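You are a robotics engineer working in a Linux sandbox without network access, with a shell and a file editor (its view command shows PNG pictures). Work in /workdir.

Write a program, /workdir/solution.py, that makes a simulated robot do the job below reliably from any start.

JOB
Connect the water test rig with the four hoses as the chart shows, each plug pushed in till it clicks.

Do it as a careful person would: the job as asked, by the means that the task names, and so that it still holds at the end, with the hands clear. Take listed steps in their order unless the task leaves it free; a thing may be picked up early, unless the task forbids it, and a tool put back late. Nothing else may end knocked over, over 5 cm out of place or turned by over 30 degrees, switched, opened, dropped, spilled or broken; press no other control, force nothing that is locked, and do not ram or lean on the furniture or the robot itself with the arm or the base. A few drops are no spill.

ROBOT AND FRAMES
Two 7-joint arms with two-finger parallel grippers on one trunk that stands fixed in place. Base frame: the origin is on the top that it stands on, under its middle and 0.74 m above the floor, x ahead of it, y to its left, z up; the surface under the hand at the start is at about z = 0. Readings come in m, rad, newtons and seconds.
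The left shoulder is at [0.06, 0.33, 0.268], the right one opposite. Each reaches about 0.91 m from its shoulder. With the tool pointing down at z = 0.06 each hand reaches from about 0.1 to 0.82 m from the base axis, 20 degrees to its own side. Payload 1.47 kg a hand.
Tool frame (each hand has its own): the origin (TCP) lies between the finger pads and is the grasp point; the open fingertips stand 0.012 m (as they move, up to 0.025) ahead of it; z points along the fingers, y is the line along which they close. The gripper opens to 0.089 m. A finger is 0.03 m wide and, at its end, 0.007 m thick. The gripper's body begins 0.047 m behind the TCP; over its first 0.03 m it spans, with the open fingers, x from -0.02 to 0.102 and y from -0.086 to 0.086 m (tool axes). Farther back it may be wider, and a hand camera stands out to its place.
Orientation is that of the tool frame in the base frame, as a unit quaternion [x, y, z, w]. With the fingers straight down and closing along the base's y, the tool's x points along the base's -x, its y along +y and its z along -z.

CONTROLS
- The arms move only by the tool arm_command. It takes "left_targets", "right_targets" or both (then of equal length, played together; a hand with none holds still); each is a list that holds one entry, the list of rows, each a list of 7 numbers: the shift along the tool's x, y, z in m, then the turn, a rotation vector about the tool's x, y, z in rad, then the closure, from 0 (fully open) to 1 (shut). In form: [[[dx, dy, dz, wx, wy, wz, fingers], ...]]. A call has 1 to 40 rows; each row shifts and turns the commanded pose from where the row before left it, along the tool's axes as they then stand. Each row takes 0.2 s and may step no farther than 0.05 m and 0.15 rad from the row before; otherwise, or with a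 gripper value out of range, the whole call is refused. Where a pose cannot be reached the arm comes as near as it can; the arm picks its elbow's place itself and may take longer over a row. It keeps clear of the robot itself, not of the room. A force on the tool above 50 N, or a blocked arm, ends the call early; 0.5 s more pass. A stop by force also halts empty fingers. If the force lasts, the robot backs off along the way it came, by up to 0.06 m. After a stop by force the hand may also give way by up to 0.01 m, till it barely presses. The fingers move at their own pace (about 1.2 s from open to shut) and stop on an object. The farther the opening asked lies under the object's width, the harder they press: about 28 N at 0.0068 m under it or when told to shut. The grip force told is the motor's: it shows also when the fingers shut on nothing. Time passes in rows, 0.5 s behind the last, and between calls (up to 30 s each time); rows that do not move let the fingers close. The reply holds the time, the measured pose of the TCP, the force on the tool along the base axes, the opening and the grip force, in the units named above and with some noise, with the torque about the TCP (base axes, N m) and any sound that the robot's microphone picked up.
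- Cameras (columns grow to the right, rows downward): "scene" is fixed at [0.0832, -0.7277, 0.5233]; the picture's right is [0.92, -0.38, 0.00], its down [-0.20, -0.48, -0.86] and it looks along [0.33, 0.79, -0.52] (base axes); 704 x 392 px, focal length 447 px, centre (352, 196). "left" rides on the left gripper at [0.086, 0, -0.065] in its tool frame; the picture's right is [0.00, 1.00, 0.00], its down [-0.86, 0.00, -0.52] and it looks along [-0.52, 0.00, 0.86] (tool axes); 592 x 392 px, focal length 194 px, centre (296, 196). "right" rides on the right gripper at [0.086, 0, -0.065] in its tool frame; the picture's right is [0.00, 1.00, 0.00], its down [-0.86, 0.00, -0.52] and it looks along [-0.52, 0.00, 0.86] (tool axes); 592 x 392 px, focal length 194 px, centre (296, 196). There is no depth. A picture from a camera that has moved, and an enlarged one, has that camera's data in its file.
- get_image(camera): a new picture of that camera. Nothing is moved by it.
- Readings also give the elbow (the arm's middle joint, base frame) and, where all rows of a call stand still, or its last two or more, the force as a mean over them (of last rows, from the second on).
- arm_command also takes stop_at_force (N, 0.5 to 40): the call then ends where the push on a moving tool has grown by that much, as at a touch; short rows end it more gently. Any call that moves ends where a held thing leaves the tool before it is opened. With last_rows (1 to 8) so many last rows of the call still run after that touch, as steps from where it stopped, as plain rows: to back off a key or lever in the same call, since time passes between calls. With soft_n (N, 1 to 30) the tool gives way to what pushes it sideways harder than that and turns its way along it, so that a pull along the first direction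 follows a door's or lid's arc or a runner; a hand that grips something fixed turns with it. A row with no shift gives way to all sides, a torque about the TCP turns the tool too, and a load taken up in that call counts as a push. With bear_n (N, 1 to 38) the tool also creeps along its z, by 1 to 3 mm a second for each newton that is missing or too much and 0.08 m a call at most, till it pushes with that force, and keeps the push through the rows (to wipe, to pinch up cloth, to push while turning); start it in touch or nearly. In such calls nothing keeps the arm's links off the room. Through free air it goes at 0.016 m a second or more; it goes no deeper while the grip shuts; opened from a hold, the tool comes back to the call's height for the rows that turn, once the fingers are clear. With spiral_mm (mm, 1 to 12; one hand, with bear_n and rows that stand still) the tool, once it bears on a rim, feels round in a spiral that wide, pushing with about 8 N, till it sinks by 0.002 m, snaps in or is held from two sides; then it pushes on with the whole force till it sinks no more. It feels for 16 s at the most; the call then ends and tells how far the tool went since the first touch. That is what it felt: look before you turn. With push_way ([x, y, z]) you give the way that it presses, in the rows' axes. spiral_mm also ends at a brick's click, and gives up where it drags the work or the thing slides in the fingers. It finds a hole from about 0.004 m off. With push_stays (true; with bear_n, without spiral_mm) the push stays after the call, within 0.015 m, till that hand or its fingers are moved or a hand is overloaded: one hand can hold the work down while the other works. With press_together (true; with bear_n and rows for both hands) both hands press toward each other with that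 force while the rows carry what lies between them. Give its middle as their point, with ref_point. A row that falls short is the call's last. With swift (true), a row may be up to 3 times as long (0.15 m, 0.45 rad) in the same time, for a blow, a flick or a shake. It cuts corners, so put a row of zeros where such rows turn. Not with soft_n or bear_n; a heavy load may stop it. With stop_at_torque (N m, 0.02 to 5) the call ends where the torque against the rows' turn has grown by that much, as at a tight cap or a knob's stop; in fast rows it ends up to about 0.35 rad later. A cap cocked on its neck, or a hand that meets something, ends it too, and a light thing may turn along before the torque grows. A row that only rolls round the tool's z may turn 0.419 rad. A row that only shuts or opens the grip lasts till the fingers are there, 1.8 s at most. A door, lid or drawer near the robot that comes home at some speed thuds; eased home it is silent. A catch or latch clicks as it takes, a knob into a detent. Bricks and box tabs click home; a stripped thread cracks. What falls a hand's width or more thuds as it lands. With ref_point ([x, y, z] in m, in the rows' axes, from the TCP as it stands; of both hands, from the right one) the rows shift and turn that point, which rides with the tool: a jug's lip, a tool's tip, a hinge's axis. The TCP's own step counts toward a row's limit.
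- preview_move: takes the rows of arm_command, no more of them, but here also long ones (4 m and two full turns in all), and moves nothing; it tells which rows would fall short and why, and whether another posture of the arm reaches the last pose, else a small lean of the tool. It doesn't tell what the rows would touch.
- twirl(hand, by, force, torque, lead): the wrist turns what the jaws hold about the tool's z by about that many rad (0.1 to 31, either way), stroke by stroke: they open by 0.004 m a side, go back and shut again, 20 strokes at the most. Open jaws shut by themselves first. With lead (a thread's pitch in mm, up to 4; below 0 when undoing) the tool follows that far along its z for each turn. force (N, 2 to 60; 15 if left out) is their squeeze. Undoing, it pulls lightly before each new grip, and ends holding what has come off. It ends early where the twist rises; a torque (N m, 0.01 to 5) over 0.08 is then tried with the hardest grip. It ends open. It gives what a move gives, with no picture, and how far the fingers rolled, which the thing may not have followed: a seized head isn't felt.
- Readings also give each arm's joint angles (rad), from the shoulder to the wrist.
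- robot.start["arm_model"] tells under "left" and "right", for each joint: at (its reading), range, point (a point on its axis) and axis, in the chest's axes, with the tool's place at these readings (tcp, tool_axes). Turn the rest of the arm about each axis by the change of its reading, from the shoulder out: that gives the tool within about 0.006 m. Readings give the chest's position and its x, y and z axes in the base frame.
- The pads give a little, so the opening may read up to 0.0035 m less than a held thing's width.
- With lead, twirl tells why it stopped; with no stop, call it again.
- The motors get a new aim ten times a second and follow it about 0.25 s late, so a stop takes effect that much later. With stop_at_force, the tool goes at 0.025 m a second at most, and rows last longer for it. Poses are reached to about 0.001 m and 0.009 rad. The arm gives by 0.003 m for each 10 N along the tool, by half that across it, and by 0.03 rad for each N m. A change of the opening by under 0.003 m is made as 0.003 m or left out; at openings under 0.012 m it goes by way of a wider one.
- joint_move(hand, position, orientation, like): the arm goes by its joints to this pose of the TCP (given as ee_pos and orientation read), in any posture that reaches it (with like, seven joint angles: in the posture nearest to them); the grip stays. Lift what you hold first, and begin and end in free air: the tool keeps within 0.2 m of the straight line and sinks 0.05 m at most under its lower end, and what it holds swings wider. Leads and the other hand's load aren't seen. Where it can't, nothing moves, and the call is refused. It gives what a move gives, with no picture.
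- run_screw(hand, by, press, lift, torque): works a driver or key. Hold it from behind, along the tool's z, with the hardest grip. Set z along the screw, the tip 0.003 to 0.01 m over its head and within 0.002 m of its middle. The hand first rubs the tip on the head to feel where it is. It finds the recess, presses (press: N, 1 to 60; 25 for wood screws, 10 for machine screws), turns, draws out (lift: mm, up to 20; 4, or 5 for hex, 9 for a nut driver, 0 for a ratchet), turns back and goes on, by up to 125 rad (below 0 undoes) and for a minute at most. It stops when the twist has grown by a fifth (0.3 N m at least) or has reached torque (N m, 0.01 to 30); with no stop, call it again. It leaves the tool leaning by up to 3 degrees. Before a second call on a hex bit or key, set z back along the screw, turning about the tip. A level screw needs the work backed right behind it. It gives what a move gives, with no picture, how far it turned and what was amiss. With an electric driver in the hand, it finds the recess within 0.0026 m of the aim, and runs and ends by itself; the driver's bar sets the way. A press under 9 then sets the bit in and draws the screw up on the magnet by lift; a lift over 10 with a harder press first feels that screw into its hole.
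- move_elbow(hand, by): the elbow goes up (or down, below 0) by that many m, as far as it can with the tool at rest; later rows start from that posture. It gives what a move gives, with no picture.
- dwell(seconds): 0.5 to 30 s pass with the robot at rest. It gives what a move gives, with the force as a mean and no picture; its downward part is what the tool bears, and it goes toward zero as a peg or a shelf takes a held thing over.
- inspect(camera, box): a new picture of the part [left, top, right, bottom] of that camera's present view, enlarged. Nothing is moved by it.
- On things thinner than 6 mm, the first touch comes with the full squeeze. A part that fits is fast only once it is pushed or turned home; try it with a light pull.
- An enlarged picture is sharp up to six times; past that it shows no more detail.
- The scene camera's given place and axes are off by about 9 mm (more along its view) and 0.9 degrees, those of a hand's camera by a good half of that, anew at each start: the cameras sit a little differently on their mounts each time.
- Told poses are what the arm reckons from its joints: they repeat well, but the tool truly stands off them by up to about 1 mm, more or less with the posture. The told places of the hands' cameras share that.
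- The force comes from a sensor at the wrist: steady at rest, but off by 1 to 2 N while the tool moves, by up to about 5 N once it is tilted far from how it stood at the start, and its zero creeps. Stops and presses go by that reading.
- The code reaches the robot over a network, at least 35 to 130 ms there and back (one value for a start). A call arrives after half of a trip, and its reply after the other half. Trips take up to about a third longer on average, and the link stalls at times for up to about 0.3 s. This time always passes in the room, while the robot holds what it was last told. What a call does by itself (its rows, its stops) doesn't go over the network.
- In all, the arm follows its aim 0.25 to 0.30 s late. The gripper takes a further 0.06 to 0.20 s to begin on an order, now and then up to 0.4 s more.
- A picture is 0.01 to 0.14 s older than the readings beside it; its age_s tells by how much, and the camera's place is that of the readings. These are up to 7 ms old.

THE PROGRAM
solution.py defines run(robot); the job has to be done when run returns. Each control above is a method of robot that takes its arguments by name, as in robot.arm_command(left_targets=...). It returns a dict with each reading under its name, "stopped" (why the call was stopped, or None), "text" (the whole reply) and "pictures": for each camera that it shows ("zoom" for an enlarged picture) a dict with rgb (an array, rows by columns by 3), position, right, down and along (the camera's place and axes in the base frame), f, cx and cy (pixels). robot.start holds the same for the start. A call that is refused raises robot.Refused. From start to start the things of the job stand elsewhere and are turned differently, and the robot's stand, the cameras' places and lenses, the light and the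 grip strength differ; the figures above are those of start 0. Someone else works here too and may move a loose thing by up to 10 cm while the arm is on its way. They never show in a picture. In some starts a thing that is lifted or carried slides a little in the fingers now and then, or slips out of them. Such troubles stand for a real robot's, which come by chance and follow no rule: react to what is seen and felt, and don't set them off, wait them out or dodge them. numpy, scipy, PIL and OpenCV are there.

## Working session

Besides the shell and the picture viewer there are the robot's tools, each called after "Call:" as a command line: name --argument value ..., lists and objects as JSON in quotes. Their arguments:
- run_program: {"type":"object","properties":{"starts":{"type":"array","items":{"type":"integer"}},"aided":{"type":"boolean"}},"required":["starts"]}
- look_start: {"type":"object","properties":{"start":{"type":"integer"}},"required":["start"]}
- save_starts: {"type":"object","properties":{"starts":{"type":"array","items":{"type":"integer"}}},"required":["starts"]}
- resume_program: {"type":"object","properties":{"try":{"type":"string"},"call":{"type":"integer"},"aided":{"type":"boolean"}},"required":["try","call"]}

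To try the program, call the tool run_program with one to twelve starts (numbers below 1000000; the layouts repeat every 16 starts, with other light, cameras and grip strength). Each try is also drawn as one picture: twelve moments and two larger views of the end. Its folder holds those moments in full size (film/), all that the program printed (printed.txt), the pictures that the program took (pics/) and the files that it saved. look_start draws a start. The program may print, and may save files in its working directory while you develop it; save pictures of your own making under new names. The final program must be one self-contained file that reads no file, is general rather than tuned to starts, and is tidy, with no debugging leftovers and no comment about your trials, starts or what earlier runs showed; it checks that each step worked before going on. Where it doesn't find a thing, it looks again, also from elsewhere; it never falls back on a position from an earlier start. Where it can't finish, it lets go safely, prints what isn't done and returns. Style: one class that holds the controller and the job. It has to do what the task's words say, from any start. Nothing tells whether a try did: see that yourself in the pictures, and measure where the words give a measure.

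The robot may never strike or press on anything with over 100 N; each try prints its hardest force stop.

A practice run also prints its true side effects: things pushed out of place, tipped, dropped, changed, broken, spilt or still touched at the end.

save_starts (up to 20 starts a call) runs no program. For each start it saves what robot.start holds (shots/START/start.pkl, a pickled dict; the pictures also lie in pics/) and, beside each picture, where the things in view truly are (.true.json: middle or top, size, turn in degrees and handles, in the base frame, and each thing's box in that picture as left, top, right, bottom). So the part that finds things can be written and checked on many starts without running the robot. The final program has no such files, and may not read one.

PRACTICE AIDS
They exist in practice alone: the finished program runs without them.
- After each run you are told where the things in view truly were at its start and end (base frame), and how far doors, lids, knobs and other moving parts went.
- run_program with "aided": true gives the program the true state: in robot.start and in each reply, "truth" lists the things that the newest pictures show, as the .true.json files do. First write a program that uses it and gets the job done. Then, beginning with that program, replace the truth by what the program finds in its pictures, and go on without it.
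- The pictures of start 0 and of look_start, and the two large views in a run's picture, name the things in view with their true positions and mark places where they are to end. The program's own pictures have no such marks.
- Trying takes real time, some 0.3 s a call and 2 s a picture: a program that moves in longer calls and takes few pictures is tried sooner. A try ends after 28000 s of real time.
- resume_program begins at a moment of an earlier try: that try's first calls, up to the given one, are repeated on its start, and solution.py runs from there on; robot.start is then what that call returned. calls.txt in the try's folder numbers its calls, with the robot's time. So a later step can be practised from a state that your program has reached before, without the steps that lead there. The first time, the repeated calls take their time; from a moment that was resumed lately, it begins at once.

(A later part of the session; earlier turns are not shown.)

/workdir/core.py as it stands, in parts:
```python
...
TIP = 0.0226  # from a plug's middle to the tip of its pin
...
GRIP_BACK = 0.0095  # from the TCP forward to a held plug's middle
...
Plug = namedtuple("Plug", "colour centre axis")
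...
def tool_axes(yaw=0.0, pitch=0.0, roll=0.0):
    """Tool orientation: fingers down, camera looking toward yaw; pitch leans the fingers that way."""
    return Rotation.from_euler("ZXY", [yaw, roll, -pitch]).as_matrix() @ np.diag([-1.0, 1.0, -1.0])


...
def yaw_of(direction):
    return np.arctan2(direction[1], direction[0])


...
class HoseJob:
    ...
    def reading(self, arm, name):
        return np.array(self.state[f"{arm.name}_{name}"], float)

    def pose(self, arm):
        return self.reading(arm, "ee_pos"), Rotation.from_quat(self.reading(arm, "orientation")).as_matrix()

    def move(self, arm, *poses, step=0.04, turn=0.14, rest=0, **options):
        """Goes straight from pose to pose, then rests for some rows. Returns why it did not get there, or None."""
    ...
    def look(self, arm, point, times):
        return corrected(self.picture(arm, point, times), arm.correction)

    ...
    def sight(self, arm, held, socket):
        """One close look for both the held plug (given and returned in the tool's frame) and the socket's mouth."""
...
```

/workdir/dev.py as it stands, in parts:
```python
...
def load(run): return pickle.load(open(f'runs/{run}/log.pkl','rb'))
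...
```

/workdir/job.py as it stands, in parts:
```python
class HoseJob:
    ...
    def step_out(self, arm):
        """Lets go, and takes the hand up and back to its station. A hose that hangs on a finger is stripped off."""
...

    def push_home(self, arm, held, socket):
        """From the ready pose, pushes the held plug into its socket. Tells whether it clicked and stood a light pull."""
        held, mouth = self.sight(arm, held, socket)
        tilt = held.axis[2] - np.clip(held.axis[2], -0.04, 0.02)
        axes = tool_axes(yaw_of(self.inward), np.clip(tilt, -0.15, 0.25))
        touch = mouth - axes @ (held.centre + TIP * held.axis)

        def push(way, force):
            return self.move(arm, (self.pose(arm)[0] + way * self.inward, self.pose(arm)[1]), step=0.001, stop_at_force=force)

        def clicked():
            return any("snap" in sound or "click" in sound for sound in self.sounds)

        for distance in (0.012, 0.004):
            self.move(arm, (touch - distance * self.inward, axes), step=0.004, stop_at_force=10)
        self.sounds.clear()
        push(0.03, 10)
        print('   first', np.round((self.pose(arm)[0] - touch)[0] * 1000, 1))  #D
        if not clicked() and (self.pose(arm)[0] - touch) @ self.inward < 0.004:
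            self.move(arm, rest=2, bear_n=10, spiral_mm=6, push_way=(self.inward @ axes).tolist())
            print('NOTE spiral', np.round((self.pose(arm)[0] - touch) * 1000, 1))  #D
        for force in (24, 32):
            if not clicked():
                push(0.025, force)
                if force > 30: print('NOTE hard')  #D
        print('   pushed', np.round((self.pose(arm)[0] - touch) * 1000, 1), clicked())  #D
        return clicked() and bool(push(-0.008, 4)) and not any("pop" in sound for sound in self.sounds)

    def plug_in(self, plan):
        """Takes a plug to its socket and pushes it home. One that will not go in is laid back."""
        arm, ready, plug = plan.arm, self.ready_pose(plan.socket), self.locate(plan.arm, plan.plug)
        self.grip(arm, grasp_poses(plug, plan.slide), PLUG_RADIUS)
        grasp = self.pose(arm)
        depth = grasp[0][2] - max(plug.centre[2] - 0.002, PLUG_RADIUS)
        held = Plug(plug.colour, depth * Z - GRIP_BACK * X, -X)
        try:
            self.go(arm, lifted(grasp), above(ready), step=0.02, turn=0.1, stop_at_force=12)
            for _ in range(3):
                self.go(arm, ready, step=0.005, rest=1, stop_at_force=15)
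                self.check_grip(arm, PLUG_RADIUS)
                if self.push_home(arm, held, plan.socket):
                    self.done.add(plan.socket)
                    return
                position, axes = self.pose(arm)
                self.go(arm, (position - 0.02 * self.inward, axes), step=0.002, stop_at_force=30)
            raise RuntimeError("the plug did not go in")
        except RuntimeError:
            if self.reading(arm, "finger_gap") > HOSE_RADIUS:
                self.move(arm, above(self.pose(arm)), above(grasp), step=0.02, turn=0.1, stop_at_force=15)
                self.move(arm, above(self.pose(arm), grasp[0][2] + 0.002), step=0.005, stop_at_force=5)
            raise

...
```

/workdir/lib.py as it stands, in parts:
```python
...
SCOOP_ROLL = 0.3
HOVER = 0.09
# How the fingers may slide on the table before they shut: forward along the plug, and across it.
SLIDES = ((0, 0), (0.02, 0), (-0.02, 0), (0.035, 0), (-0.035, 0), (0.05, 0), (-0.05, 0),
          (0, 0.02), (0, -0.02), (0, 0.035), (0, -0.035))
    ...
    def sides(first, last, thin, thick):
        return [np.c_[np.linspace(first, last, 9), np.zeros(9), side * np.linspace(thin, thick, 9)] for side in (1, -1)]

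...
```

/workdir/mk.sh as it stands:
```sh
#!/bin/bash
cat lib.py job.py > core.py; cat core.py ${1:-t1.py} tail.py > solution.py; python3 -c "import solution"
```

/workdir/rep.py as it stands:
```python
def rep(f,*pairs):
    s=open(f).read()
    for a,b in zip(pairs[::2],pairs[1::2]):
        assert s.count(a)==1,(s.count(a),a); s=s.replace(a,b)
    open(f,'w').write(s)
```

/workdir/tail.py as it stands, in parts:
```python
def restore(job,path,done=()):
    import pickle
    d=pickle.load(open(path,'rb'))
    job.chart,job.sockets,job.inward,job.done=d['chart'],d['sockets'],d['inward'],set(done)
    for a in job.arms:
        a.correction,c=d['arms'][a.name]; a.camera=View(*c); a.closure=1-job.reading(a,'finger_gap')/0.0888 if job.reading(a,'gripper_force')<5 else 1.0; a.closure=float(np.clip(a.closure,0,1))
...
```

```bash
cd /workdir && sed -n 258,276p job.py; cat tr.py ex.py rt.sh
```

```text
    def loose_ends(self):
        """Yields each loose end, with its socket and its hose's line from there on."""
        for colour, line in self.lines.items():
            free = [index for index in self.sockets_for(colour) if index not in self.done]
            if len(free) == 1 or line[0, 1] < line[-1, 1]:
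                line = line[::-1]
            if len(line) > 10:
                yield from (End(colour, socket, way) for socket, way in zip(free, (line, line[::-1])))

    def trailing(self, end):
        """Where a hose's other plug comes to lie if this end goes in first, and how far that is a push, not a drag."""
        other = end._replace(line=end.line[::-1])
        slack = HOSE_SPAN - np.linalg.norm(other.line[:-3] - self.sockets[end.socket], axis=1)
        plug, push = stretch_of(other, np.argmax(slack > 0)), max(slack[0], 0)
        return plug._replace(centre=plug.centre + push * plug.axis), push

    def order_cost(self, end, ends):
        """How far down the list an end comes.
import sys,re,glob
# one line per plan
for run in sys.argv[1:]:
    run=run.replace('runs/','')
    parts=open(f'runs/{run}/trace.txt').read().split('PLAN')
    print('==',run,*[l[:26] for l in parts[0].split('\n') if 'sights' in l or 'REFUSED' in l or 'Not done' in l])
    for k,p in enumerate(parts[1:]):
        L=p.split('\n'); h=re.sub(r'\s+',' ',L[0]).replace('. ',' ').replace('.]',']').replace('[ ','[').replace(' pull 0.00','').replace(' slide 0.0 ',' ').replace('socket ','S').replace('left 0.0','L').replace('right 0.0','R').replace('cost ','c').replace('call ','@')
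        out=[str(k)+h]
        for l in L[1:]:
            if 'hand fit' in l: out.append('h'+re.sub(r'\s+',' ',re.search(r'\[.*?\] tilt \S+',l)[0]).replace(' tilt ','t')+(' nomouth' if 'None' in l else ''))
            elif 'pushed' in l: out.append('p'+l.split('[')[1].split()[0]+('' if 'True' in l else ' NOCLICK'))
            elif l.startswith('   first'): out.append('f'+l.split()[1])
            elif l.startswith('   down'):
                d=[float(v) for v in l[l.index('[')+1:-1].split()]
                if max(map(abs,d))>2: out.append('down%.0f,%.0f,%.0f'%tuple(d))
            elif 'hose:' in l: out.append('FAIL'+l.split('hose:')[1][:70].replace('; looking again',''))
            elif l.startswith(('SEATED','REFUSED','Not done','All','NOTE')): out.append(l[:90])
            elif 'thud' in l: out.append('thud')
            elif 'passed its limit' in l: out.append('FORCESTOP')
        print(' '.join(out))
import sys,re
run,k=sys.argv[1],int(sys.argv[2])+1; a,b=(int(v) for v in sys.argv[3:5]) if len(sys.argv)>3 else (0,40)
part=open(f'runs/{run}/trace.txt').read().split('PLAN')[k].split('\n')
out=[]
for l in part:
    if l.startswith(('    pic','   plug','   cost','    shows')): continue
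    if len(sys.argv)<6: l=re.sub(r"J \[.*?\] Ey [-0-9.]+","",l)
    l=re.sub(r"\(\w+ hand\): the force on the tool changed.*?got","",l); l=l.replace("; the commanded pose is now the measured one","").replace("tool went since the first touch","").replace(', ',' ').replace('0.0','.0').replace(' 0.',' .').replace('[0.','[.').replace('-0.','-.'); l=re.sub(r' +',' ',l)
    out.append(l.strip()[:290])
print('\n'.join(out[a:b]))
#!/bin/bash
sed -E -e 's/J \[[^]]*\] Ey [-0-9.]*//; s/err \[[^]]*\]//; s/\((left|right) hand\): the force on the tool changed.*got//; s/; the commanded pose is now the measured one//; s/, / /g; s/ +/ /g' runs/$1/trace.txt | grep -v -e ' pic ' | cut -c1-${W:-230}
```

Call:
run_program --starts '[32,33,34,35]'

```text
start 32: the program ran to its end; ended at 632 s after 368 calls; force stops 0; side effects: none; picture: runs/020_start32/film.png
truly, at the start (base frame, m): blue hose middle [0.28, 0.11, 0.004]; blue hose plug middle [0.279, 0.334, 0.008], turned -175.0 degrees; blue hose plug middle [0.255, -0.113, 0.008], turned -9.0 degrees; green hose middle [0.174, -0.066, 0.004]; green hose plug middle [0.174, 0.158, 0.008], turned -179.0 degrees; green hose plug middle [0.173, -0.291, 0.008], turned 179.0 degrees; yellow hose middle [0.31, -0.027, 0.004]; yellow hose plug middle [0.323, 0.197, 0.008], turned 180.0 degrees; yellow hose plug middle [0.295, -0.251, 0.008], turned 10.0 degrees; red hose middle [0.239, -0.05, 0.004]; red hose plug middle [0.241, 0.175, 0.008], turned -8.0 degrees; red hose plug middle [0.238, -0.275, 0.008], turned 13.0 degrees; hose chart middle [0.6, -0.044, 0.133], turned -85.0 degrees; display module middle [0.307, -0.397, 0.015], turned -90.0 degrees; blue button middle [0.243, -0.37, 0.019], turned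 -90.0 degrees; panel key rack middle [0.271, -0.415, 0.004], turned -90.0 degrees
truly, at the end (base frame, m): blue hose middle [0.263, 0.149, 0.02]; blue hose plug middle [0.365, 0.272, 0.038], turned -161.0 degrees; blue hose plug middle [0.365, 0.028, 0.038], turned -95.0 degrees; green hose middle [0.258, 0.079, 0.02]; green hose plug middle [0.365, 0.188, 0.038], turned 126.0 degrees; green hose plug middle [0.365, -0.032, 0.038], turned -97.0 degrees; yellow hose middle [0.273, -0.045, 0.02]; yellow hose plug middle [0.365, 0.102, 0.038], turned 94.0 degrees; yellow hose plug middle [0.365, -0.188, 0.038], turned -108.0 degrees; red hose middle [0.252, -0.183, 0.019]; red hose plug middle [0.365, -0.108, 0.038], turned 94.0 degrees; red hose plug middle [0.365, -0.258, 0.038], turned -166.0 degrees; blue button middle [0.243, -0.37, 0.019], turned -90.0 degrees; display module middle [0.307, -0.397, 0.015], turned -90.0 degrees; hose chart middle [0.6, -0.044, 0.133], turned -85.0 degrees; red button middle [0.243, -0.415, 0.019], turned -90.0 degrees

start 33: the program ran to its end; ended at 606 s after 362 calls; force stops 0; side effects: none; picture: runs/020_start33/film.png
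truly, at the start (base frame, m): blue hose middle [0.272, -0.067, 0.004]; blue hose plug middle [0.295, 0.157, 0.008], turned 177.0 degrees; blue hose plug middle [0.249, -0.29, 0.008], turned 10.0 degrees; green hose middle [0.162, -0.013, 0.004]; green hose plug middle [0.126, 0.208, 0.008], turned -169.0 degrees; green hose plug middle [0.198, -0.235, 0.008], turned -172.0 degrees; yellow hose middle [0.342, -0.024, 0.004]; yellow hose plug middle [0.35, 0.2, 0.008], turned 180.0 degrees; yellow hose plug middle [0.333, -0.249, 0.008], turned 2.0 degrees; red hose middle [0.242, 0.012, 0.004]; red hose plug middle [0.239, 0.236, 0.008], turned -22.0 degrees; red hose plug middle [0.243, -0.213, 0.008], turned 86.0 degrees; hose chart middle [0.62, 0.036, 0.133], turned -91.0 degrees; display module middle [0.307, -0.397, 0.015], turned -90.0 degrees; blue button middle [0.243, -0.37, 0.019], turned -90.0 degrees; panel key rack middle [0.271, -0.415, 0.004], turned -90.0 degrees
truly, at the end (base frame, m): blue hose middle [0.263, 0.15, 0.019]; blue hose plug middle [0.365, 0.272, 0.038], turned 100.0 degrees; blue hose plug middle [0.365, 0.028, 0.038], turned -93.0 degrees; green hose middle [0.258, 0.078, 0.02]; green hose plug middle [0.365, 0.188, 0.038], turned -114.0 degrees; green hose plug middle [0.365, -0.032, 0.038], turned -95.0 degrees; yellow hose middle [0.341, -0.024, 0.004]; yellow hose plug middle [0.35, 0.2, 0.008], turned 179.0 degrees; yellow hose plug middle [0.326, -0.248, 0.008], turned 2.0 degrees; red hose middle [0.252, -0.182, 0.019]; red hose plug middle [0.365, -0.108, 0.038], turned 93.0 degrees; red hose plug middle [0.365, -0.258, 0.038], turned -114.0 degrees; blue button middle [0.243, -0.37, 0.019], turned -90.0 degrees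; display module middle [0.307, -0.397, 0.015], turned -90.0 degrees; red button middle [0.243, -0.415, 0.019], turned -90.0 degrees; panel key rack middle [0.271, -0.415, 0.004], turned -90.0 degrees

start 34: the program ran to its end; ended at 651 s after 367 calls; force stops 0; side effects: none; picture: runs/020_start34/film.png
truly, at the start (base frame, m): blue hose middle [0.295, -0.076, 0.004]; blue hose plug middle [0.264, 0.146, 0.008], turned -168.0 degrees; blue hose plug middle [0.326, -0.299, 0.008], turned 16.0 degrees; green hose middle [0.193, -0.054, 0.006]; green hose plug middle [0.133, 0.162, 0.007], turned -165.0 degrees; green hose plug middle [0.252, -0.271, 0.007], turned -165.0 degrees; yellow hose middle [0.341, 0.08, 0.004]; yellow hose plug middle [0.343, 0.304, 0.008], turned 177.0 degrees; yellow hose plug middle [0.352, -0.145, 0.008], turned 18.0 degrees; red hose middle [0.202, 0.001, 0.004]; red hose plug middle [0.217, 0.224, 0.008], turned 2.0 degrees; red hose plug middle [0.162, -0.219, 0.008], turned 1.0 degrees; hose chart middle [0.61, 0.01, 0.133], turned -86.0 degrees; blue button middle [0.243, -0.37, 0.019], turned -90.0 degrees; display module middle [0.307, -0.397, 0.015], turned -90.0 degrees; red button middle [0.243, -0.415, 0.019], turned -90.0 degrees
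truly, at the end (base frame, m): blue hose middle [0.262, 0.149, 0.02]; blue hose plug middle [0.365, 0.272, 0.038], turned 124.0 degrees; blue hose plug middle [0.365, 0.028, 0.038], turned -93.0 degrees; green hose middle [0.258, 0.072, 0.03]; green hose plug middle [0.365, 0.188, 0.038], turned 89.0 degrees; green hose plug middle [0.365, -0.033, 0.038], turned -85.0 degrees; yellow hose middle [0.273, -0.044, 0.019]; yellow hose plug middle [0.365, 0.102, 0.038], turned 96.0 degrees; yellow hose plug middle [0.365, -0.188, 0.038], turned -156.0 degrees; red hose middle [0.295, -0.122, 0.048]; red hose plug middle [0.365, -0.108, 0.037], turned 100.0 degrees; red hose plug middle [0.364, -0.257, 0.038], turned 87.0 degrees; blue button middle [0.243, -0.37, 0.019], turned -90.0 degrees; display module middle [0.307, -0.397, 0.015], turned -90.0 degrees; red button middle [0.243, -0.415, 0.019], turned -90.0 degrees; panel key rack middle [0.271, -0.415, 0.004], turned -90.0 degrees

start 35: the program ran to its end; ended at 822 s after 442 calls; force stops 0; side effects: none; picture: runs/020_start35/film.png
truly, at the start (base frame, m): blue hose middle [0.255, -0.098, 0.004]; blue hose plug middle [0.268, 0.126, 0.008], turned -180.0 degrees; blue hose plug middle [0.242, -0.322, 0.008], turned 2.0 degrees; green hose middle [0.263, 0.065, 0.006]; green hose plug middle [0.286, 0.287, 0.007], turned 171.0 degrees; green hose plug middle [0.278, -0.158, 0.008], turned -149.0 degrees; yellow hose middle [0.336, -0.025, 0.004]; yellow hose plug middle [0.348, 0.199, 0.008], turned 179.0 degrees; yellow hose plug middle [0.323, -0.249, 0.008], turned 1.0 degrees; red hose middle [0.194, -0.009, 0.004]; red hose plug middle [0.214, -0.232, 0.008], turned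 7.0 degrees; hose chart middle [0.603, -0.075, 0.133], turned -94.0 degrees; display module middle [0.307, -0.447, 0.015], turned -90.0 degrees; panel key rack middle [0.271, -0.465, 0.004], turned -90.0 degrees; buzzer middle [0.307, -0.51, 0.014], turned -90.0 degrees; circuit board middle [0.391, -0.56, 0.034], turned -90.0 degrees
truly, at the end (base frame, m): blue hose middle [0.262, 0.105, 0.024]; blue hose plug middle [0.365, 0.221, 0.038], turned 95.0 degrees; blue hose plug middle [0.365, -0.021, 0.038], turned -91.0 degrees; green hose middle [0.259, 0.028, 0.021]; green hose plug middle [0.365, 0.138, 0.037], turned -80.0 degrees; green hose plug middle [0.365, -0.082, 0.038], turned -73.0 degrees; yellow hose middle [0.271, -0.093, 0.024]; yellow hose plug middle [0.365, 0.052, 0.038], turned 93.0 degrees; yellow hose plug middle [0.365, -0.237, 0.038], turned -116.0 degrees; red hose middle [0.252, -0.233, 0.02]; red hose plug middle [0.365, -0.158, 0.038], turned 97.0 degrees; red hose plug middle [0.365, -0.308, 0.038], turned 117.0 degrees; hose chart middle [0.603, -0.075, 0.133], turned -94.0 degrees; blue button middle [0.243, -0.42, 0.019], turned -90.0 degrees; display module middle [0.307, -0.447, 0.015], turned -90.0 degrees; red button middle [0.243, -0.465, 0.019], turned -90.0 degrees
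```

```bash
cd /workdir && python3 tr.py runs/020*; grep -e cost -e 'plug y' runs/020_start33/trace.txt | head -24; tail -12 runs/020_start33/trace.txt | cut -c1-250
```

```text
== 020_start32 right sights 27 miss 0.07  left sights 27 miss 0.05 [
0 yellow [294 -251 -95] S6 R c7.6 @92 h[-13.3 0.2 19.4]t-3.5 f4.9 NOTE hard p14.1 NOCLICK h[-9.7 0.2 18. ]t-8.4 f8.5 p13.8
1 yellow [313 170 69] S2 L c0.1 @128 h[-10.8 -0.4 19.1]t-0.3 f8.1 p13.9
2 red [238 -274 -91] S7 Rf c9.1 @156 h[-10.4 0.2 18.4]t-0.9 f7.1 p12.8
3 red [201 88 83] S5 L c0.3 @186 h[-10.5 -0.2 18.5]t-1.6 f8.2 p13.5
4 blue [279 334 91] S0 L c8.9 @214 h[-10.9 -0.3 19.7]t-0.9 f8.4 p13.8
5 blue [230 67 -80] [200 83 -88] S3 R c3.5 @242
6 blue [207 24 -79] [171 44 -88] S3 R c5.7 @262
7 blue [186 -51 -86] S3 R c1.7 @282 down-0,1,5 h[-11.8 0.2 23.3]t3.0 f6.4 p12.4
8 green [167 158 95] S1 L c11.0 @310 h[-10.7 -0.1 18.9]t-1.3 f6.8 p13.4
9 green [143 -143 -98] S4 R c0.0 @339 h[-11. 0.2 19.3]t-0.1 f6.6 p12.7 All eight plugs are in as the chart shows.
== 020_start33 right sights 26 miss 0.06  left sights 26 miss 0.07 [
0 yellow [331 -249 -92] S6 scoop-20 Rf c9.2 @92 down3,0,10 FAIL the fingers do not hold what they should
1 red [242 -213 -91] S7 R c10.7 @115 down1,-0,5 h[-10. 0. 23.8]t-0.0 f3.9 NOTE spiral [ 9.1 -0.4  2.5] p14.4
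2 red [190 87 86] S5 L c0.0 @144 h[-9.8 -0.1 18.2]t-0.2 f6.1 p12.6
3 blue [294 156 83] S0 L c8.1 @172 h[-9.9 -0.1 18.6]t-0.1 f4.5 NOTE hard p11.1 NOCLICK h[-10. -0. 18.7]t-8.1 f8.1 p14.2
4 blue [198 -77 -85] S3 R c0.0 @208 h[-11.5 -0.1 20.1]t-0.1 f8.4 p13.8
5 green [133 158 105] [144 119 105] S1 Lf c14.6 @236
6 green [134 169 99] S1 comb20 Lf c12.5 @258 h[-10.9 0. 18.9]t-2.4 f7.3 p13.9
7 green [157 -149 -94] S4 R c0.0 @289 h[-11.6 -0.1 20. ]t-0.7 f9.0 p14.3 Not done: no further plug could be put in. Without a plug, counted from the left: socket 3
== 020_start34 right sights 28 miss 0.05  left sights 27 miss 0.06 [
0 blue [266 146 97] S0 L c11.4 @93 h[-11.1 0.3 17.9]t-0.4 f7.7 p13.5
1 blue [236 -85 -83] S3 R c0.0 @121 h[-12.2 0.2 19.4]t-0.5 f7.2 p12.5
2 yellow [352 -144 -86] S6 scoop-35 R c10.7 @149 down5,3,8 h[-11.5 0.4 26.9]t-0.1 f5.4 NOTE hard p11.8
3 yellow [264 164 71] S2 L c0.0 @179 h[-10.5 0.2 18.1]t-0.9 f7.3 p12.4
4 red [164 -219 -102] S7 Rf c14.4 @207 h[-10.3 0.3 17.7]t-0.1 f-0.9 NOTE spiral [ 6.  -0.5 -0.1] p10.9
5 red [192 93 90] S5 L c0.0 @238 h[-9.7 0.2 18. ]t-1.1 f-0.3 NOTE spiral [ 6.3 -0.5  1.6] p11.8
6 green [113 106 107] S1 L c11.3 @267 h[-10.6 0.3 18.9]t-2.7 f8.0 p13.5
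7 green [199 -164 -84] S4 comb50 R c2.9 @295 down0,0,5 FAIL the fingers do not hold what they should
8 green [181 -153 -89] S4 comb20 Rf c1.3 @316 h[-12.2 0.2 19.8]t-0.1 f-1.1 NOTE spiral [ 4.9 -0.6 -2.3] NOTE hard p8.3 NOCLICK h[-12.1 0.2 18.1]t-7.0 f5.8 p11.4 NOTE caught [-2.1 -3.5 -1.4] NOTE caught [-2.7 -3.1 -2.5] NOTE caught [-2.6 -0.9 -2.7] NOTE caught [-3.5  0.4 -2.8] All eight plugs are in as the chart shows.
== 020_start35 right sights 27 miss 0.09  left sights 26 miss 0.06 [
0 yellow [323 -247 -93] S6 scoop-20 Rf c9.4 @96 down-2,-1,-1 h[-9.2 0.7 18.1]t0.4 f8.1 p13.3
1 yellow [296 111 61] S2 L c0.1 @127 h[-9.8 -0.1 18.2]t-1.5 f2.7 NOTE spiral [8.3 0.3 1.3] p14.7
2 red [215 -231 -87] S7 Rf c10.4 @156 h[-11. 0.6 17.8]t-0.5 f7.7 p13.3
3 red [134 20 98] S5 L c0.4 @186 h[-10. -0.1 18.9]t-0.6 f7.3 NOTE hard p13.6
4 blue [263 124 86] S0 L c12.4 @215 down-0,-0,5 h[-11.8 -0.1 25.3]t-1.4 f9.2 NOTE hard p18.3 NOCLICK h[-5.1 0. 22.6]t-7.3 f3.1 NOTE spiral [10.9  0.4 -0.1] NOTE hard p11.1 NOCLICK h[-5.2 -0. 22.8]t-6.7 f9.9 NOTE hard p11.3 NOCLICK FAIL the plug did not go in
5 blue [221 217 73] S0 Lf c15.8 @263 down1,0,5 h[-11.7 -0.1 25.9]t0.8 f9.2 p15.1
6 blue [240 11 -81] [182 45 -99] S3 R c4.7 @293
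7 blue [209 -95 -77] S3 comb-50 R c2.6 @313 FAIL the fingers do not hold what they should
8 blue [203 -59 -80] S3 R c1.3 @334 down0,0,5 h[-11.4 0.7 24.1]t0.2 f7.5 p13.2
9 green [251 -120 -73] S4 scoop20 R c14.1 @362 down5,1,10 FAIL the fingers did not get down
10 green [260 -118 -72] S4 Rf c12.8 @382 down1,0,5 h[-11.5 0.6 22.6]t-7.2 f8.3 p14.4
11 green [206 278 93] S1 Lf c0.0 @412 h[-10.5 -0. 19.7]t-4.2 f8.3 p13.9 All eight plugs are in as the chart shows.
   plug yellow 1.00 [ 331. -249.] -92
   plug yellow 1.00 [349. 198.] 87
   cost red 5 30.3 [array([0. , 0.4, 6.6, 0.7, 6.7, 1. , 1.9, 2. , 2. , 3.5, 3.5])]
   cost red 7 9.0 [array([ 1.5,  2. ,  3.1,  1.8,  4.8,  1.5,  7.6, 15.8,  2.9, 16.9,  4.6])]
   cost yellow 2 9.3 [array([inf, inf, inf, inf, inf, inf, inf, inf, inf, 3.5, inf])]
   cost yellow 6 7.2 [array([inf, inf, inf, inf, inf, inf, inf, inf, 2. , inf, 3.5])]
   cost green 1 15.4 [array([0.1, 0.8, 6.5, 0.7, 7.3, 1. , 2.5, 2. , 2.3, 3.5, 3.7])]
   cost green 4 22.5 [array([0. , 0.4, 3. , 0.7, 3.4, 1. , 1.4, 2. , 2. , 4.2, 3.5])]
   cost blue 0 12.1 [array([0. , 0.4, 4.4, 0.7, 4.3, 1. , 2.2, 2. , 2. , 3.8, inf])]
   cost blue 3 30.6 [array([0. , 0.4, 3.9, 0.8, 4.4, 2.2, 1.6, 2. , 2. , 3.5, 3.5])]
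PLAN yellow [331 -249 -92] socket 6 scoop-20 Rf cost 9.2 call 92
   plug yellow 1.00 [ 325. -249.] -96
   plug yellow 1.00 [350. 199.] 87
   cost red 5 30.1 [array([0. , 0.4, 6.1, 0.7, 5.5, 1. , 1.7, 2. , 2. , 3.5, 3.5])]
   cost red 7 9.0 [array([ 1.7,  2. ,  4. ,  1.9,  4.2,  1.7,  2.4, 14. ,  2.7, 15. ,  4.5])]
   cost yellow 2 9.3 [array([inf, inf, inf, inf, inf, inf, inf, inf, inf, 3.5, inf])]
   cost yellow 6 7.3 [array([inf, inf, inf, inf, inf, inf, inf, inf, 2. , inf, 3.5])]
   cost green 1 15.4 [array([0. , 0.4, 7.1, 0.7, 7.2, 1. , 2.9, 2. , 2. , 3.5, 3.5])]
   cost green 4 22.5 [array([0. , 0.4, 3.1, 0.7, 2.9, 1. , 1.2, 2. , 2. , 4.2, 3.5])]
   cost blue 0 12.1 [array([0. , 0.4, 4.6, 0.7, 5.1, 1. , 2.2, 2. , 2. , 3.8, inf])]
   cost blue 3 30.7 [array([0. , 0.4, 3.4, 0.9, 3.7, 2.4, 1.7, 2. , 2. , 3.5, 3.5])]
PLAN red [242 -213 -91] socket 7  R cost 10.7 call 115
   plug yellow 1.00 [350. 200.] 87
   plug yellow 0.98 [ 324. -248.] -97
    pic 157 survey
    pic 158 survey
    355 598.0 r swing [0.3253, -0.2303, 0.3604] F [0.3, 0.4, -0.5] gap 0.0885 J [ 1.21 -0.33 -0.8   1.88  0.01  1.98 -2.65] Ey -0.4009 
    pic 159 survey
    pic 160 survey
    pic 161 survey
   plug yellow 0.97 [ 324. -249.] -96
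Not done: no further plug could be put in. Without a plug, counted from the left: socket 3 (yellow), socket 7 (yellow).
    359 602.7 l move 1 [] err [ 0.   0.1 -0.1] [0.3255, 0.1498, 0.3601] F [0.6, -0.1, -0.1] gap 0.0285 J [ 1.79 -0.39 -1.13  1.81  0.01  1.92 -2.37] Ey 0.4081 
    360 603.6 l move 1 [] err [0. 0. 0.] [0.3255, 0.1498, 0.3601] F [0.5, -0.1, -0.2] gap 0.0285 J [ 1.79 -0.39 -1.13  1.81  0.01  1.92 -2.37] Ey 0.4081 
    361 605.2 r move 1 [] err [0.1 0.  0. ] [0.3253, -0.2302, 0.3602] F [0.0, 0.2, -0.7] gap 0.0285 J [ 1.21 -0.33 -0.8   1.88  0.01  1.98 -2.65] Ey -0.401 
    362 606.1 r move 1 [] err [0. 0. 0.] [0.3253, -0.2302, 0.3602] F [-0.1, 0.1, -0.7] gap 0.0285 J [ 1.21 -0.33 -0.8   1.88  0.01  1.98 -2.65] Ey -0.401 
```

```bash
cd /workdir && python3 tops.py 020_start33 0,8; cat tops.py
```

```text
import cv2,numpy as np,sys
# tops.py run k,k,k [run k,k ...]
ims=[]
for run,ks in zip(sys.argv[1::2],sys.argv[2::2]):
    for k in ks.split(','):
        im=cv2.resize(cv2.imread(f'runs/{run}/top{int(k):02d}.jpg')[115:545,130:1070],None,fx=.53,fy=.53,interpolation=cv2.INTER_AREA)
        cv2.putText(im,f'{run[9:]}:{k}',(4,16),0,.55,(255,255,255),1,cv2.LINE_AA); ims.append(im)
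while len(ims)%3: ims.append(ims[0]*0)
cv2.imwrite('v/a.png',np.vstack([np.hstack(ims[i:i+3]) for i in range(0,len(ims),3)]))
```

```bash
cd /workdir && python3 tops.py 020_start33 0,1,8 020_start34 0,4,9 020_start35 0,4,12
```

```text
(no output)
```

View /workdir/v/a.png

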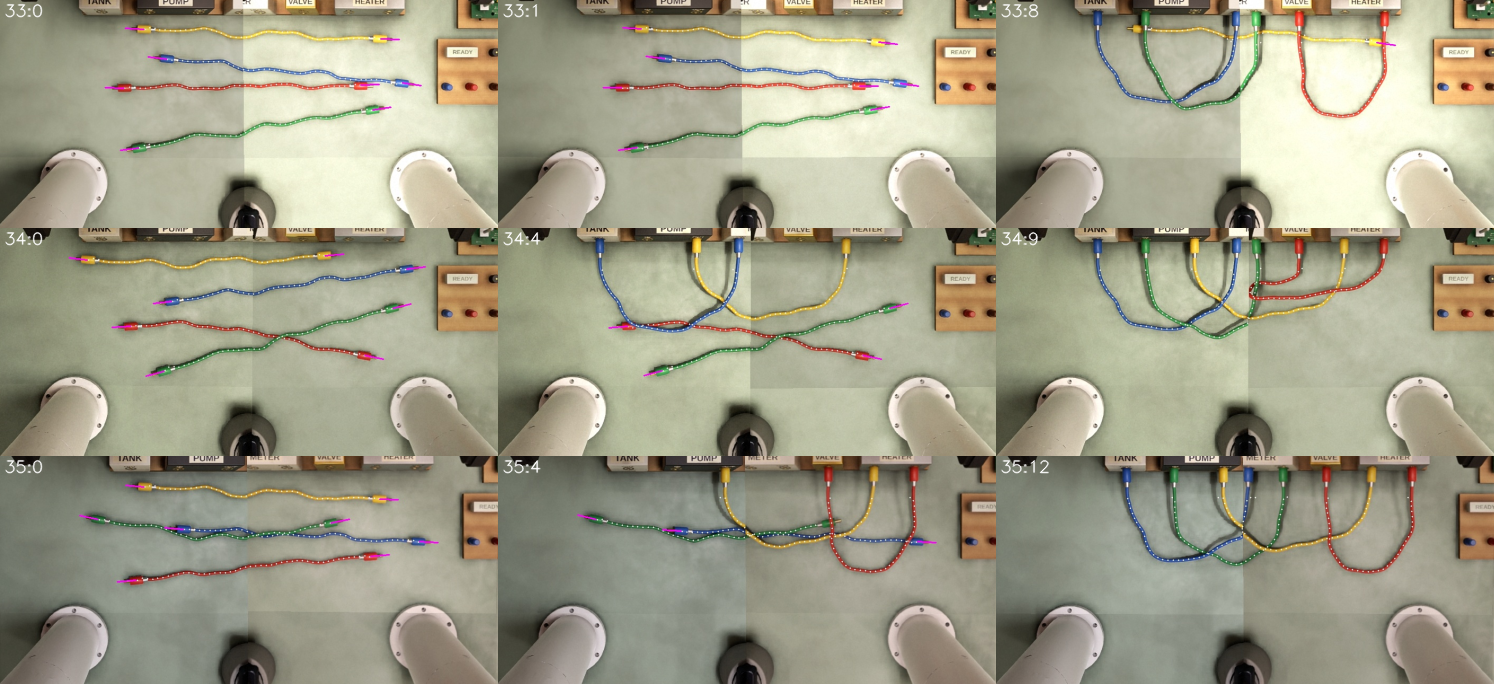

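```bash
cd /workdir && python3 ex.py 020_start33 0 0 20; echo; python3 ex.py 020_start32 0 10 32
```

```text
yellow [331 -249 -92] socket 6 scoop-20 Rf cost 9.2 call 92
93 67.5 l swing [.2997 .3803 .36] F [.3 .0 -.1] gap .0889
94 69.4 r move 1 [] err [ . -.1 . ] [.3248 -.19 .3598] F [.5 -.2 -.3] gap .0213
95 71.5 r swing [.1898 -.1103 .1201] F [.2 .3 .0] gap .0213
96 75.0 r swing [.1898 -.1099 .1199] F [.1 .1 .0] gap .0213
97 77.7 r move 10 [] err [-.8 -.8 -.2] [.3051 -.239 .0898] F [-.2 .2 .4] gap .0213
table fit [1.6 1.5 1.6] yaw .7 tilt -2.1 score .86 share 1.00
99 79.2 r move 3 [] err [.1 .7 .3] [.3137 -.2365 .0703] F [-.1 .0 .3] gap .0213
100 82.1 r move 11 [6] err [-.5 -.6 -. ] [.3254 -.2382 .03] F [-.2 .1 .5] gap .0213
101 84.8 r move 10 [12] err [ 2.6 -.2 5.1] [.3155 -.2374 .0366] F [.8 .1 2.3] gap .0213 ["stopped in row 10 "]
102 86.1 r move 6 [6] err [ 3.1 .3 10.5] [.316 -.2369 .0365] F [.8 -.3 2.1] gap .0213 ["stopped in row 3 "]
down [ 3.1 .3 10.5]
103 87.6 r move 1 [] err [-.4 -.2 2.2] [.3156 -.2371 .0387] F [-.6 1.3 7.8] gap .0
yellow hose: the fingers do not hold what they should; looking again
104 89.2 r move 1 [] err [-.4 . .1] [.3152 -.2371 .0388] F [.0 .0 .3] gap .0247
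105 100.2 r move 15 [5] err [-.6 -.2 -2.8] [.1894 -.1102 .1172] F [.2 .5 .3] gap .0247
106 104.1 r swing [.1901 -.1101 .1195] F [.0 -.2 .4] gap .0247
107 106.1 l swing [.3247 .1893 .3602] F [.2 .1 .1] gap .0889
111 108.6 r swing [.3252 -.1899 .3598] F [.0 .3 -.4] gap .0247
112 110.4 r move 1 [] err [ . -.1 . ] [.3252 -.19 .3598] F [.4 -.2 -.3] gap .0889

101 74.8 r move 1 [] err [-.1 . . ] [.2956 -.2395 .0258] F [.2 .2 -.4] gap .0148
102 81.4 r move 21 [12] err [.2 . .6] [.321 -.188 .0906] F [.2 .0 -.6] gap .0148
103 83.6 r move 8 [15] err [-.2 -.6 .1] [.3206 -.1886 .0568] F [.3 .2 -.2] gap .0148
hand fit [-13.3 .2 19.4] tilt -3.5 score .71 mouth [ .3 -.7]
105 84.9 r move 2 [10] err [-.6 .1 .5] [.3268 -.1877 .0568] F [.2 .3 -.3] gap .0148
106 86.1 r move 3 [10] err [ .3 -. -.2] [.3357 -.1878 .0561] F [.3 .3 -.3] gap .0148
107 89.2 r move 30 [10] err [-21.4 -.1 .2] [.3443 -.1879 .0563] F [-1.9 .7 .8] gap .0148 ["stopped in row 13 "]
first 4.9
108 93.2 r move 26 [24] err [-19.3 -.2 -1.9] [.35 -.1881 .0544] F [.2 .3 -3.6] gap .0148 ["stopped in row 17 "]
109 97.6 r move 25 [32] err [-21.5 -.3 -1.4] [.3535 -.1884 .053] F [.3 -.2 -.6] gap .0148 ["stopped in row 19 "]
NOTE hard
pushed [14.1 -.6 -3.3] False
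110 100.4 r move 11 [30] err [-.4 -.2 . ] [.3331 -.1886 .053] F [.1 -.2 -.4] gap .0148
111 101.8 r move 4 [15] err [ .1 .2 -. ] [.3209 -.1878 .0567] F [.4 -.1 -.2] gap .0148
hand fit [-9.7 .2 18. ] tilt -8.4 score .77 mouth [ .1 -.5]
113 103.3 r move 3 [10] err [.2 .1 .2] [.3328 -.1881 .0559] F [.0 -.2 -.5] gap .0148
114 104.2 r move 2 [10] err [-.9 -.6 -.5] [.3397 -.1888 .0552] F [.2 .1 -.6] gap .0148
115 108.7 r move 30 [10] err [-16.6 .7 -.4] [.3531 -.1881 .0548] F [.0 .3 -.5] gap .0148 ["stopped in row 19 "]
first 8.5
116 112.7 r move 26 [24] err [-19.7 -.1 .3] [.3584 -.1882 .0551] F [-1.4 .9 -.5] gap .0148 ['heard: snap' "stopped in row 18 "]
pushed [13.8 . -.6] True
117 113.6 r move 9 [4] err [ 7.9 -. -.1] [.3583 -.1882 .055] F [-.4 .0 -.1] gap .0148 ["stopped in row 2 "]
```

```bash
cd /workdir && cat > t3.py <<'EOF'
def test(job,robot):
    restore(job,'/workdir/runs/020_start32/job.pkl')
    arm=job.arms[1]; socket=6
    held=Plug('yellow',0.0183*Z-GRIP_BACK*X,-X)
    held,mouth=job.sight(arm,held,socket)
    tilt = held.axis[2] - np.clip(held.axis[2], -0.04, 0.02)
    axes = tool_axes(yaw_of(job.inward), np.clip(tilt, -0.15, 0.25))
    touch = mouth - axes @ (held.centre + TIP * held.axis)
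    print('mouth',mouth,job.sockets[socket])
    def truth():
        job.look(arm,job.sockets[socket],4)
        p,a=job.pose(arm)
        for t in job.log[-1]['truth']:
            if t['name']=='yellow hose plug' and np.linalg.norm(t['centre']-p)<0.05: print('TRUTH',t['centre'],t['tilt'],np.round((t['centre']-p)@a*1000,1),'depth',np.round((p-touch)*1000,1),'M',job.reading(arm,'moment'))
    def push(way, force):
        return job.move(arm, (job.pose(arm)[0] + way * job.inward, job.pose(arm)[1]), step=0.001, stop_at_force=force)
    truth()
    for distance in (0.012, 0.004):
        job.move(arm, (touch - distance * job.inward, axes), step=0.004, stop_at_force=10)
    truth()
    for k in range(12):
        push(0.0019,30); truth()
        if abs(job.reading(arm,'contact_force')[0])>25: break
EOF
./mk.sh t3.py
```

```text
(no output)
```

Call:
resume_program --try "020_start32" --call 103 --aided true

```text
start 32: the program ran to its end; ended at 99 s after 29 calls; force stops 0; side effects: hr yellow hose b is still touched; picture: runs/021_start32/film.png
truly, at the start (base frame, m): blue hose middle [0.28, 0.11, 0.004]; blue hose plug middle [0.279, 0.334, 0.008], turned -175.0 degrees; blue hose plug middle [0.255, -0.113, 0.008], turned -9.0 degrees; green hose middle [0.174, -0.066, 0.004]; green hose plug middle [0.174, 0.158, 0.008], turned -179.0 degrees; green hose plug middle [0.173, -0.291, 0.008], turned 179.0 degrees; yellow hose middle [0.31, -0.027, 0.004]; yellow hose plug middle [0.323, 0.197, 0.008], turned 180.0 degrees; yellow hose plug middle [0.295, -0.251, 0.008], turned 10.0 degrees; red hose middle [0.239, -0.05, 0.004]; red hose plug middle [0.241, 0.175, 0.008], turned -8.0 degrees; red hose plug middle [0.238, -0.275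, 0.008], turned 13.0 degrees; hose chart middle [0.6, -0.044, 0.133], turned -85.0 degrees; display module middle [0.307, -0.397, 0.015], turned -90.0 degrees; blue button middle [0.243, -0.37, 0.019], turned -90.0 degrees; panel key rack middle [0.271, -0.415, 0.004], turned -90.0 degrees
truly, at the end (base frame, m): blue hose middle [0.279, 0.11, 0.004]; blue hose plug middle [0.279, 0.334, 0.008], turned -167.0 degrees; blue hose plug middle [0.255, -0.113, 0.008], turned -2.0 degrees; green hose middle [0.174, -0.066, 0.004]; green hose plug middle [0.174, 0.158, 0.008], turned -179.0 degrees; green hose plug middle [0.173, -0.291, 0.008], turned 179.0 degrees; yellow hose middle [0.273, -0.039, 0.015]; yellow hose plug middle [0.314, 0.171, 0.008], turned 156.0 degrees; yellow hose plug middle [0.362, -0.188, 0.037], turned -138.0 degrees; red hose middle [0.239, -0.05, 0.004]; red hose plug middle [0.241, 0.175, 0.008], turned -78.0 degrees; red hose plug middle [0.238, -0.275, 0.008], turned 162.0 degrees; blue button middle [0.243, -0.37, 0.019], turned -90.0 degrees; display module middle [0.307, -0.397, 0.015], turned -90.0 degrees; panel key rack middle [0.271, -0.415, 0.004], turned -90.0 degrees; red button middle [0.243, -0.415, 0.019], turned -90.0 degrees
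```

```bash
cd /workdir && ./rt.sh 021_start32; cat f5.py
```

```text
 hand fit [-13.3 0.2 19.4] tilt -3.5 score 0.71 mouth [ 0.2 -0.7] [(array([-12.4 -0.2 17.8]) 91)]
mouth [ 0.3749 -0.1879 0.0376] [ 0.3749 -0.1881 0.0382]
TRUTH [0.333 -0.189 0.039] 91 [-12.4 -0.2 17.8] depth [-18.8 -0.8 0.5] M [-0.03 0.02 -0.01]
 3 84.9 r move 2 [10] [0.3271 -0.1882 0.0568] F [0.2 0.1 -0.1] gap 0.0148 
 4 86.1 r move 3 [10] [0.3364 -0.1875 0.0567] F [0.1 0.2 -0.6] gap 0.0148 
TRUTH [0.348 -0.188 0.038] 89 [-12. -0.4 18.4] depth [-3. 0.4 0.4] M [-0.02 -0.01 -0.02]
 6 87.2 r move 2 [30] [0.3373 -0.188 0.0564] F [0.3 0.0 -0.3] gap 0.0148 
TRUTH [0.349 -0.188 0.038] 89 [-12.1 0.1 18.1] depth [-2.1 -0.1 0.1] M [ 0. 0.03 -0.01]
 8 88.2 r move 2 [30] [0.3396 -0.1876 0.0561] F [0.0 0.1 -0.4] gap 0.0148 
TRUTH [0.352 -0.188 0.038] 89 [-12.8 -0.3 17.8] depth [ 0.2 0.3 -0.2] M [-0.02 -0.02 -0.02]
 10 89.2 r move 2 [30] [0.3413 -0.1869 0.0563] F [0.2 0.1 -0.6] gap 0.0148 
TRUTH [0.353 -0.187 0.038] 89 [-12.1 0. 18. ] depth [ 1.9 1. -0. ] M [-0.01 0.02 -0.01]
 12 90.3 r move 2 [30] [0.343 -0.1877 0.0563] F [-2.0 -0.6 1.3] gap 0.0148 
TRUTH [0.355 -0.188 0.038] 90 [-12.4 -0.2 18. ] depth [ 3.6 0.2 -0. ] M [-0.01 0.02 -0.04]
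 14 91.3 r move 2 [30] [0.344 -0.1877 0.0563] F [-3.9 -0.6 2.0] gap 0.0148 
TRUTH [0.356 -0.188 0.038] 90 [-12.4 -0.2 18. ] depth [ 4.6 0.2 -0. ] M [-0.03 -0.03 -0.04]
 16 92.3 r move 2 [30] [0.3445 -0.1877 0.0563] F [-5.2 -0.5 2.1] gap 0.0148 
TRUTH [0.356 -0.188 0.038] 90 [-11.9 -0.1 18. ] depth [ 5.1 0.2 -0. ] M [-0.01 -0.01 -0.04]
 18 93.4 r move 2 [30] [0.3452 -0.1879 0.0562] F [-6.7 0.2 3.0] gap 0.0148 
TRUTH [0.357 -0.188 0.038] 90 [-12.3 0. 17.9] depth [ 5.8 -0. -0.1] M [ 0.03 0.02 -0.01]
 20 94.4 r move 2 [30] [0.3473 -0.1877 0.0564] F [-5.7 -1.2 3.1] gap 0.0148 
TRUTH [0.359 -0.188 0.038] 90 [-12.1 -0.1 18.1] depth [7.9 0.2 0.1] M [-0.01 0.04 -0.05]
 22 95.4 r move 2 [30] [0.3482 -0.1878 0.0562] F [-9.0 -1.0 4.5] gap 0.0148 
TRUTH [0.36 -0.188 0.038] 90 [-12.3 -0.1 17.9] depth [ 8.8 0.1 -0.1] M [-0.02 0.04 -0.05]
 24 96.5 r move 2 [30] [0.3488 -0.1879 0.0563] F [-11.6 -0.5 5.6] gap 0.0148 
TRUTH [0.361 -0.188 0.038] 90 [-12.7 0. 17.9] depth [ 9.4 -0. -0. ] M [ 0. 0.06 -0.03]
 26 97.5 r move 2 [30] [0.3497 -0.1877 0.0561] F [-14.6 -1.0 7.1] gap 0.0148 
TRUTH [0.361 -0.188 0.038] 90 [-11.9 -0.1 17.7] depth [10.3 0.2 -0.2] M [-0.05 0.05 -0.06]
 28 98.5 r move 2 [30] [0.3501 -0.1878 0.0556] F [-17.1 -0.2 7.9] gap 0.0148 
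TRUTH [0.362 -0.188 0.037] 92 [-12.5 -0. 18.2] depth [10.7 0.1 -0.7] M [-0.03 0.1 -0.04]
from dev import *
import core,glob
H=[]
for run in sorted(glob.glob('runs/016*')):
    H+=[(run,l) for l in load(run[5:]) if l['tag']==sys.argv[1]]
o=plug_outline()
for sr,sb,sh in eval(sys.argv[2]):
    oo=o*[1,sr,sr]; oo[5:7,:,2]=np.sign(oo[5:7,:,2])*sb/1000; oo[...,0]*=sh
    core.plug_outline=lambda:oo; E=[]
    for run,l in H:
        v=V(l); g=Plug(*l['guess']); ac=unit(np.cross(Z,g.axis)); ray=unit(g.centre-v.position)
        if sys.argv[1]=='locate': f=fit_plug(v,g,np.array([.0025*g.axis,.002*ac,.002*Z]),np.array([.08*ac,.05*Z]))
        else: f=fit_plug(v,g,np.array([.003*np.cross(ray,ac),.002*ray,.0007*ac]),np.array([.07*Z,.01*ac]))
        t=min((t for t in l['truth'] if 'plug' in t['name']),key=lambda t:np.linalg.norm(t['centre']-f.centre))
        e=(f.centre-t['centre'])*1000
        E.append([e@g.axis,e@ac,e[2],np.degrees(f.axis[2]) if abs(t['tilt']-90)<1 else np.nan])
    E=np.array(E); m=np.nanmedian(E,0); print(sr,sb,sh,len(E),m.round(1),np.nanstd(E,0).round(2),np.nanmax(abs(E-m),0).round(1))
```

```bash
cd /workdir && python3 - <<'EOF'
from rep import rep
s=open('job.py').read()
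a=s.index('    def push_home('); b=s.index('    def plug_in(')
new='''    def heard(self, *words):
        return any(word in sound for sound in self.sounds for word in words)

    def press(self, arm, zero, force, limit):
        """Pushes the held plug (pulls it, with a force below 0) step by step, giving way to the sides.

        Ends at that force, at any sound, or after a way of limit. Tells whether the force was reached.
        """
        way, start, sounds = np.sign(force) * self.inward, self.pose(arm)[0], len(self.sounds)
        for _ in range(30):
            (position, axes), load = self.pose(arm), self.reading(arm, "contact_force") - zero
            missing = abs(force) + load @ way
            if missing < 0 or len(self.sounds) > sounds or (position - start) @ way > limit:
                return missing < 0
            step = np.clip(2 * GIVE * missing, 0.001, 0.0025) * way + GIVE * (load - (load @ way) * way)
            self.move(arm, (position + step, axes), step=0.002)
        return False

    def push_home(self, arm, held, socket):
        """From the ready pose, pushes the held plug into its socket. Tells whether it clicked and stood a light pull."""
        held, mouth = self.sight(arm, held, socket)
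        tilt = held.axis[2] - np.clip(held.axis[2], -0.04, 0.02)
        axes = tool_axes(yaw_of(self.inward), np.clip(tilt, -0.15, 0.25))
        touch = mouth - axes @ (held.centre + TIP * held.axis)
        for distance in (0.012, 0.004):
            self.move(arm, (touch - distance * self.inward, axes), step=0.004, stop_at_force=10)
        zero = self.reading(arm, "contact_force")
        self.sounds.clear()
        self.press(arm, zero, 7, 0.022)
        print('   first', np.round((self.pose(arm)[0] - touch)[0] * 1000, 1))  #D
        if (self.pose(arm)[0] - touch) @ self.inward < 0.003:
            self.move(arm, rest=2, bear_n=10, spiral_mm=6, push_way=(self.inward @ axes).tolist())
            print('NOTE spiral', np.round((self.pose(arm)[0] - touch) * 1000, 1))  #D
        if not self.heard("snap", "click"):
            self.press(arm, zero, 30, 0.02)
        print('   pushed', np.round((self.pose(arm)[0] - touch) * 1000, 1), self.heard("snap", "click"))  #D
        holds = self.press(arm, zero, -3, 0.008)
        return holds and self.heard("snap", "click") and not self.heard("pop")

'''
open('job.py','w').write(s[:a]+new+s[b:])
rep('lib.py','HOVER = 0.09\n','HOVER = 0.09\nGIVE = 0.00025  # about how far the arm yields for each newton\n')
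EOF
cat > t3.py <<'EOF'
def test(job,robot):
    import json
    run,hand,socket,colour,depth=json.load(open('/workdir/t3.json'))
    restore(job,f'/workdir/runs/{run}/job.pkl')
    arm=job.arms[hand]
    print('RESULT',job.push_home(arm,Plug(colour,depth*Z-GRIP_BACK*X,-X),socket))
    job.step_out(arm)
EOF
echo '["020_start32",1,6,"yellow",0.0183]' > t3.json; ./mk.sh t3.py; for r in "020_start33 3" "020_start35 4" "020_start34 8" "020_start34 4"; do python3 ex.py $r 0 40 | grep -B1 -m1 'hand fit'; done
```

```text
183 276.5 l move 8 [15] err [-.5 .4 .1] [.3214 .2726 .0563] F [.3 .0 .0] gap .0148
hand fit [-9.9 -.1 18.6] tilt -.1 score .76 mouth [-.3 -.3]
226 370.6 l move 8 [15] err [-. -.2 -.5] [.3209 .2211 .0556] F [.0 -.5 .0] gap .0148
hand fit [-11.8 -.1 25.3] tilt -1.4 score .70 mouth [ .7 -.6]
329 576.6 r move 8 [15] err [.1 .4 .6] [.3231 -.0323 .0573] F [-.6 -2.4 .5] gap .0144
hand fit [-12.2 .2 19.8] tilt -.1 score .56 mouth [ 1. -1.]
219 333.3 r move 8 [15] err [.3 .6 .3] [.324 -.26 .0569] F [.3 .1 .0] gap .0148
hand fit [-10.3 .3 17.7] tilt -.1 score .80 mouth [ 2.9 -1.3]
```

Call:
resume_program --try "020_start32" --call 103

```text
start 32: the program ran to its end; ended at 112 s after 20 calls; force stops 0; side effects: none; picture: runs/022_start32/film.png
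truly, at the start (base frame, m): blue hose middle [0.28, 0.11, 0.004]; blue hose plug middle [0.279, 0.334, 0.008], turned -175.0 degrees; blue hose plug middle [0.255, -0.113, 0.008], turned -9.0 degrees; green hose middle [0.174, -0.066, 0.004]; green hose plug middle [0.174, 0.158, 0.008], turned -179.0 degrees; green hose plug middle [0.173, -0.291, 0.008], turned 179.0 degrees; yellow hose middle [0.31, -0.027, 0.004]; yellow hose plug middle [0.323, 0.197, 0.008], turned 180.0 degrees; yellow hose plug middle [0.295, -0.251, 0.008], turned 10.0 degrees; red hose middle [0.239, -0.05, 0.004]; red hose plug middle [0.241, 0.175, 0.008], turned -8.0 degrees; red hose plug middle [0.238, -0.275, 0.008], turned 13.0 degrees; hose chart middle [0.6, -0.044, 0.133], turned -85.0 degrees; display module middle [0.307, -0.397, 0.015], turned -90.0 degrees; blue button middle [0.243, -0.37, 0.019], turned -90.0 degrees; panel key rack middle [0.271, -0.415, 0.004], turned -90.0 degrees
truly, at the end (base frame, m): blue hose middle [0.279, 0.11, 0.004]; blue hose plug middle [0.28, 0.334, 0.008], turned -165.0 degrees; blue hose plug middle [0.255, -0.113, 0.008], turned -9.0 degrees; green hose middle [0.174, -0.066, 0.004]; green hose plug middle [0.174, 0.158, 0.008], turned -179.0 degrees; green hose plug middle [0.173, -0.291, 0.008], turned 179.0 degrees; yellow hose middle [0.275, -0.039, 0.016]; yellow hose plug middle [0.314, 0.171, 0.008], turned 157.0 degrees; yellow hose plug middle [0.365, -0.188, 0.038], turned -105.0 degrees; red hose middle [0.239, -0.05, 0.004]; red hose plug middle [0.241, 0.175, 0.008], turned -17.0 degrees; red hose plug middle [0.238, -0.275, 0.008], turned 123.0 degrees; blue button middle [0.243, -0.37, 0.019], turned -90.0 degrees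; red button middle [0.243, -0.415, 0.019], turned -90.0 degrees; display module middle [0.307, -0.397, 0.015], turned -90.0 degrees; panel key rack middle [0.271, -0.415, 0.004], turned -90.0 degrees
```

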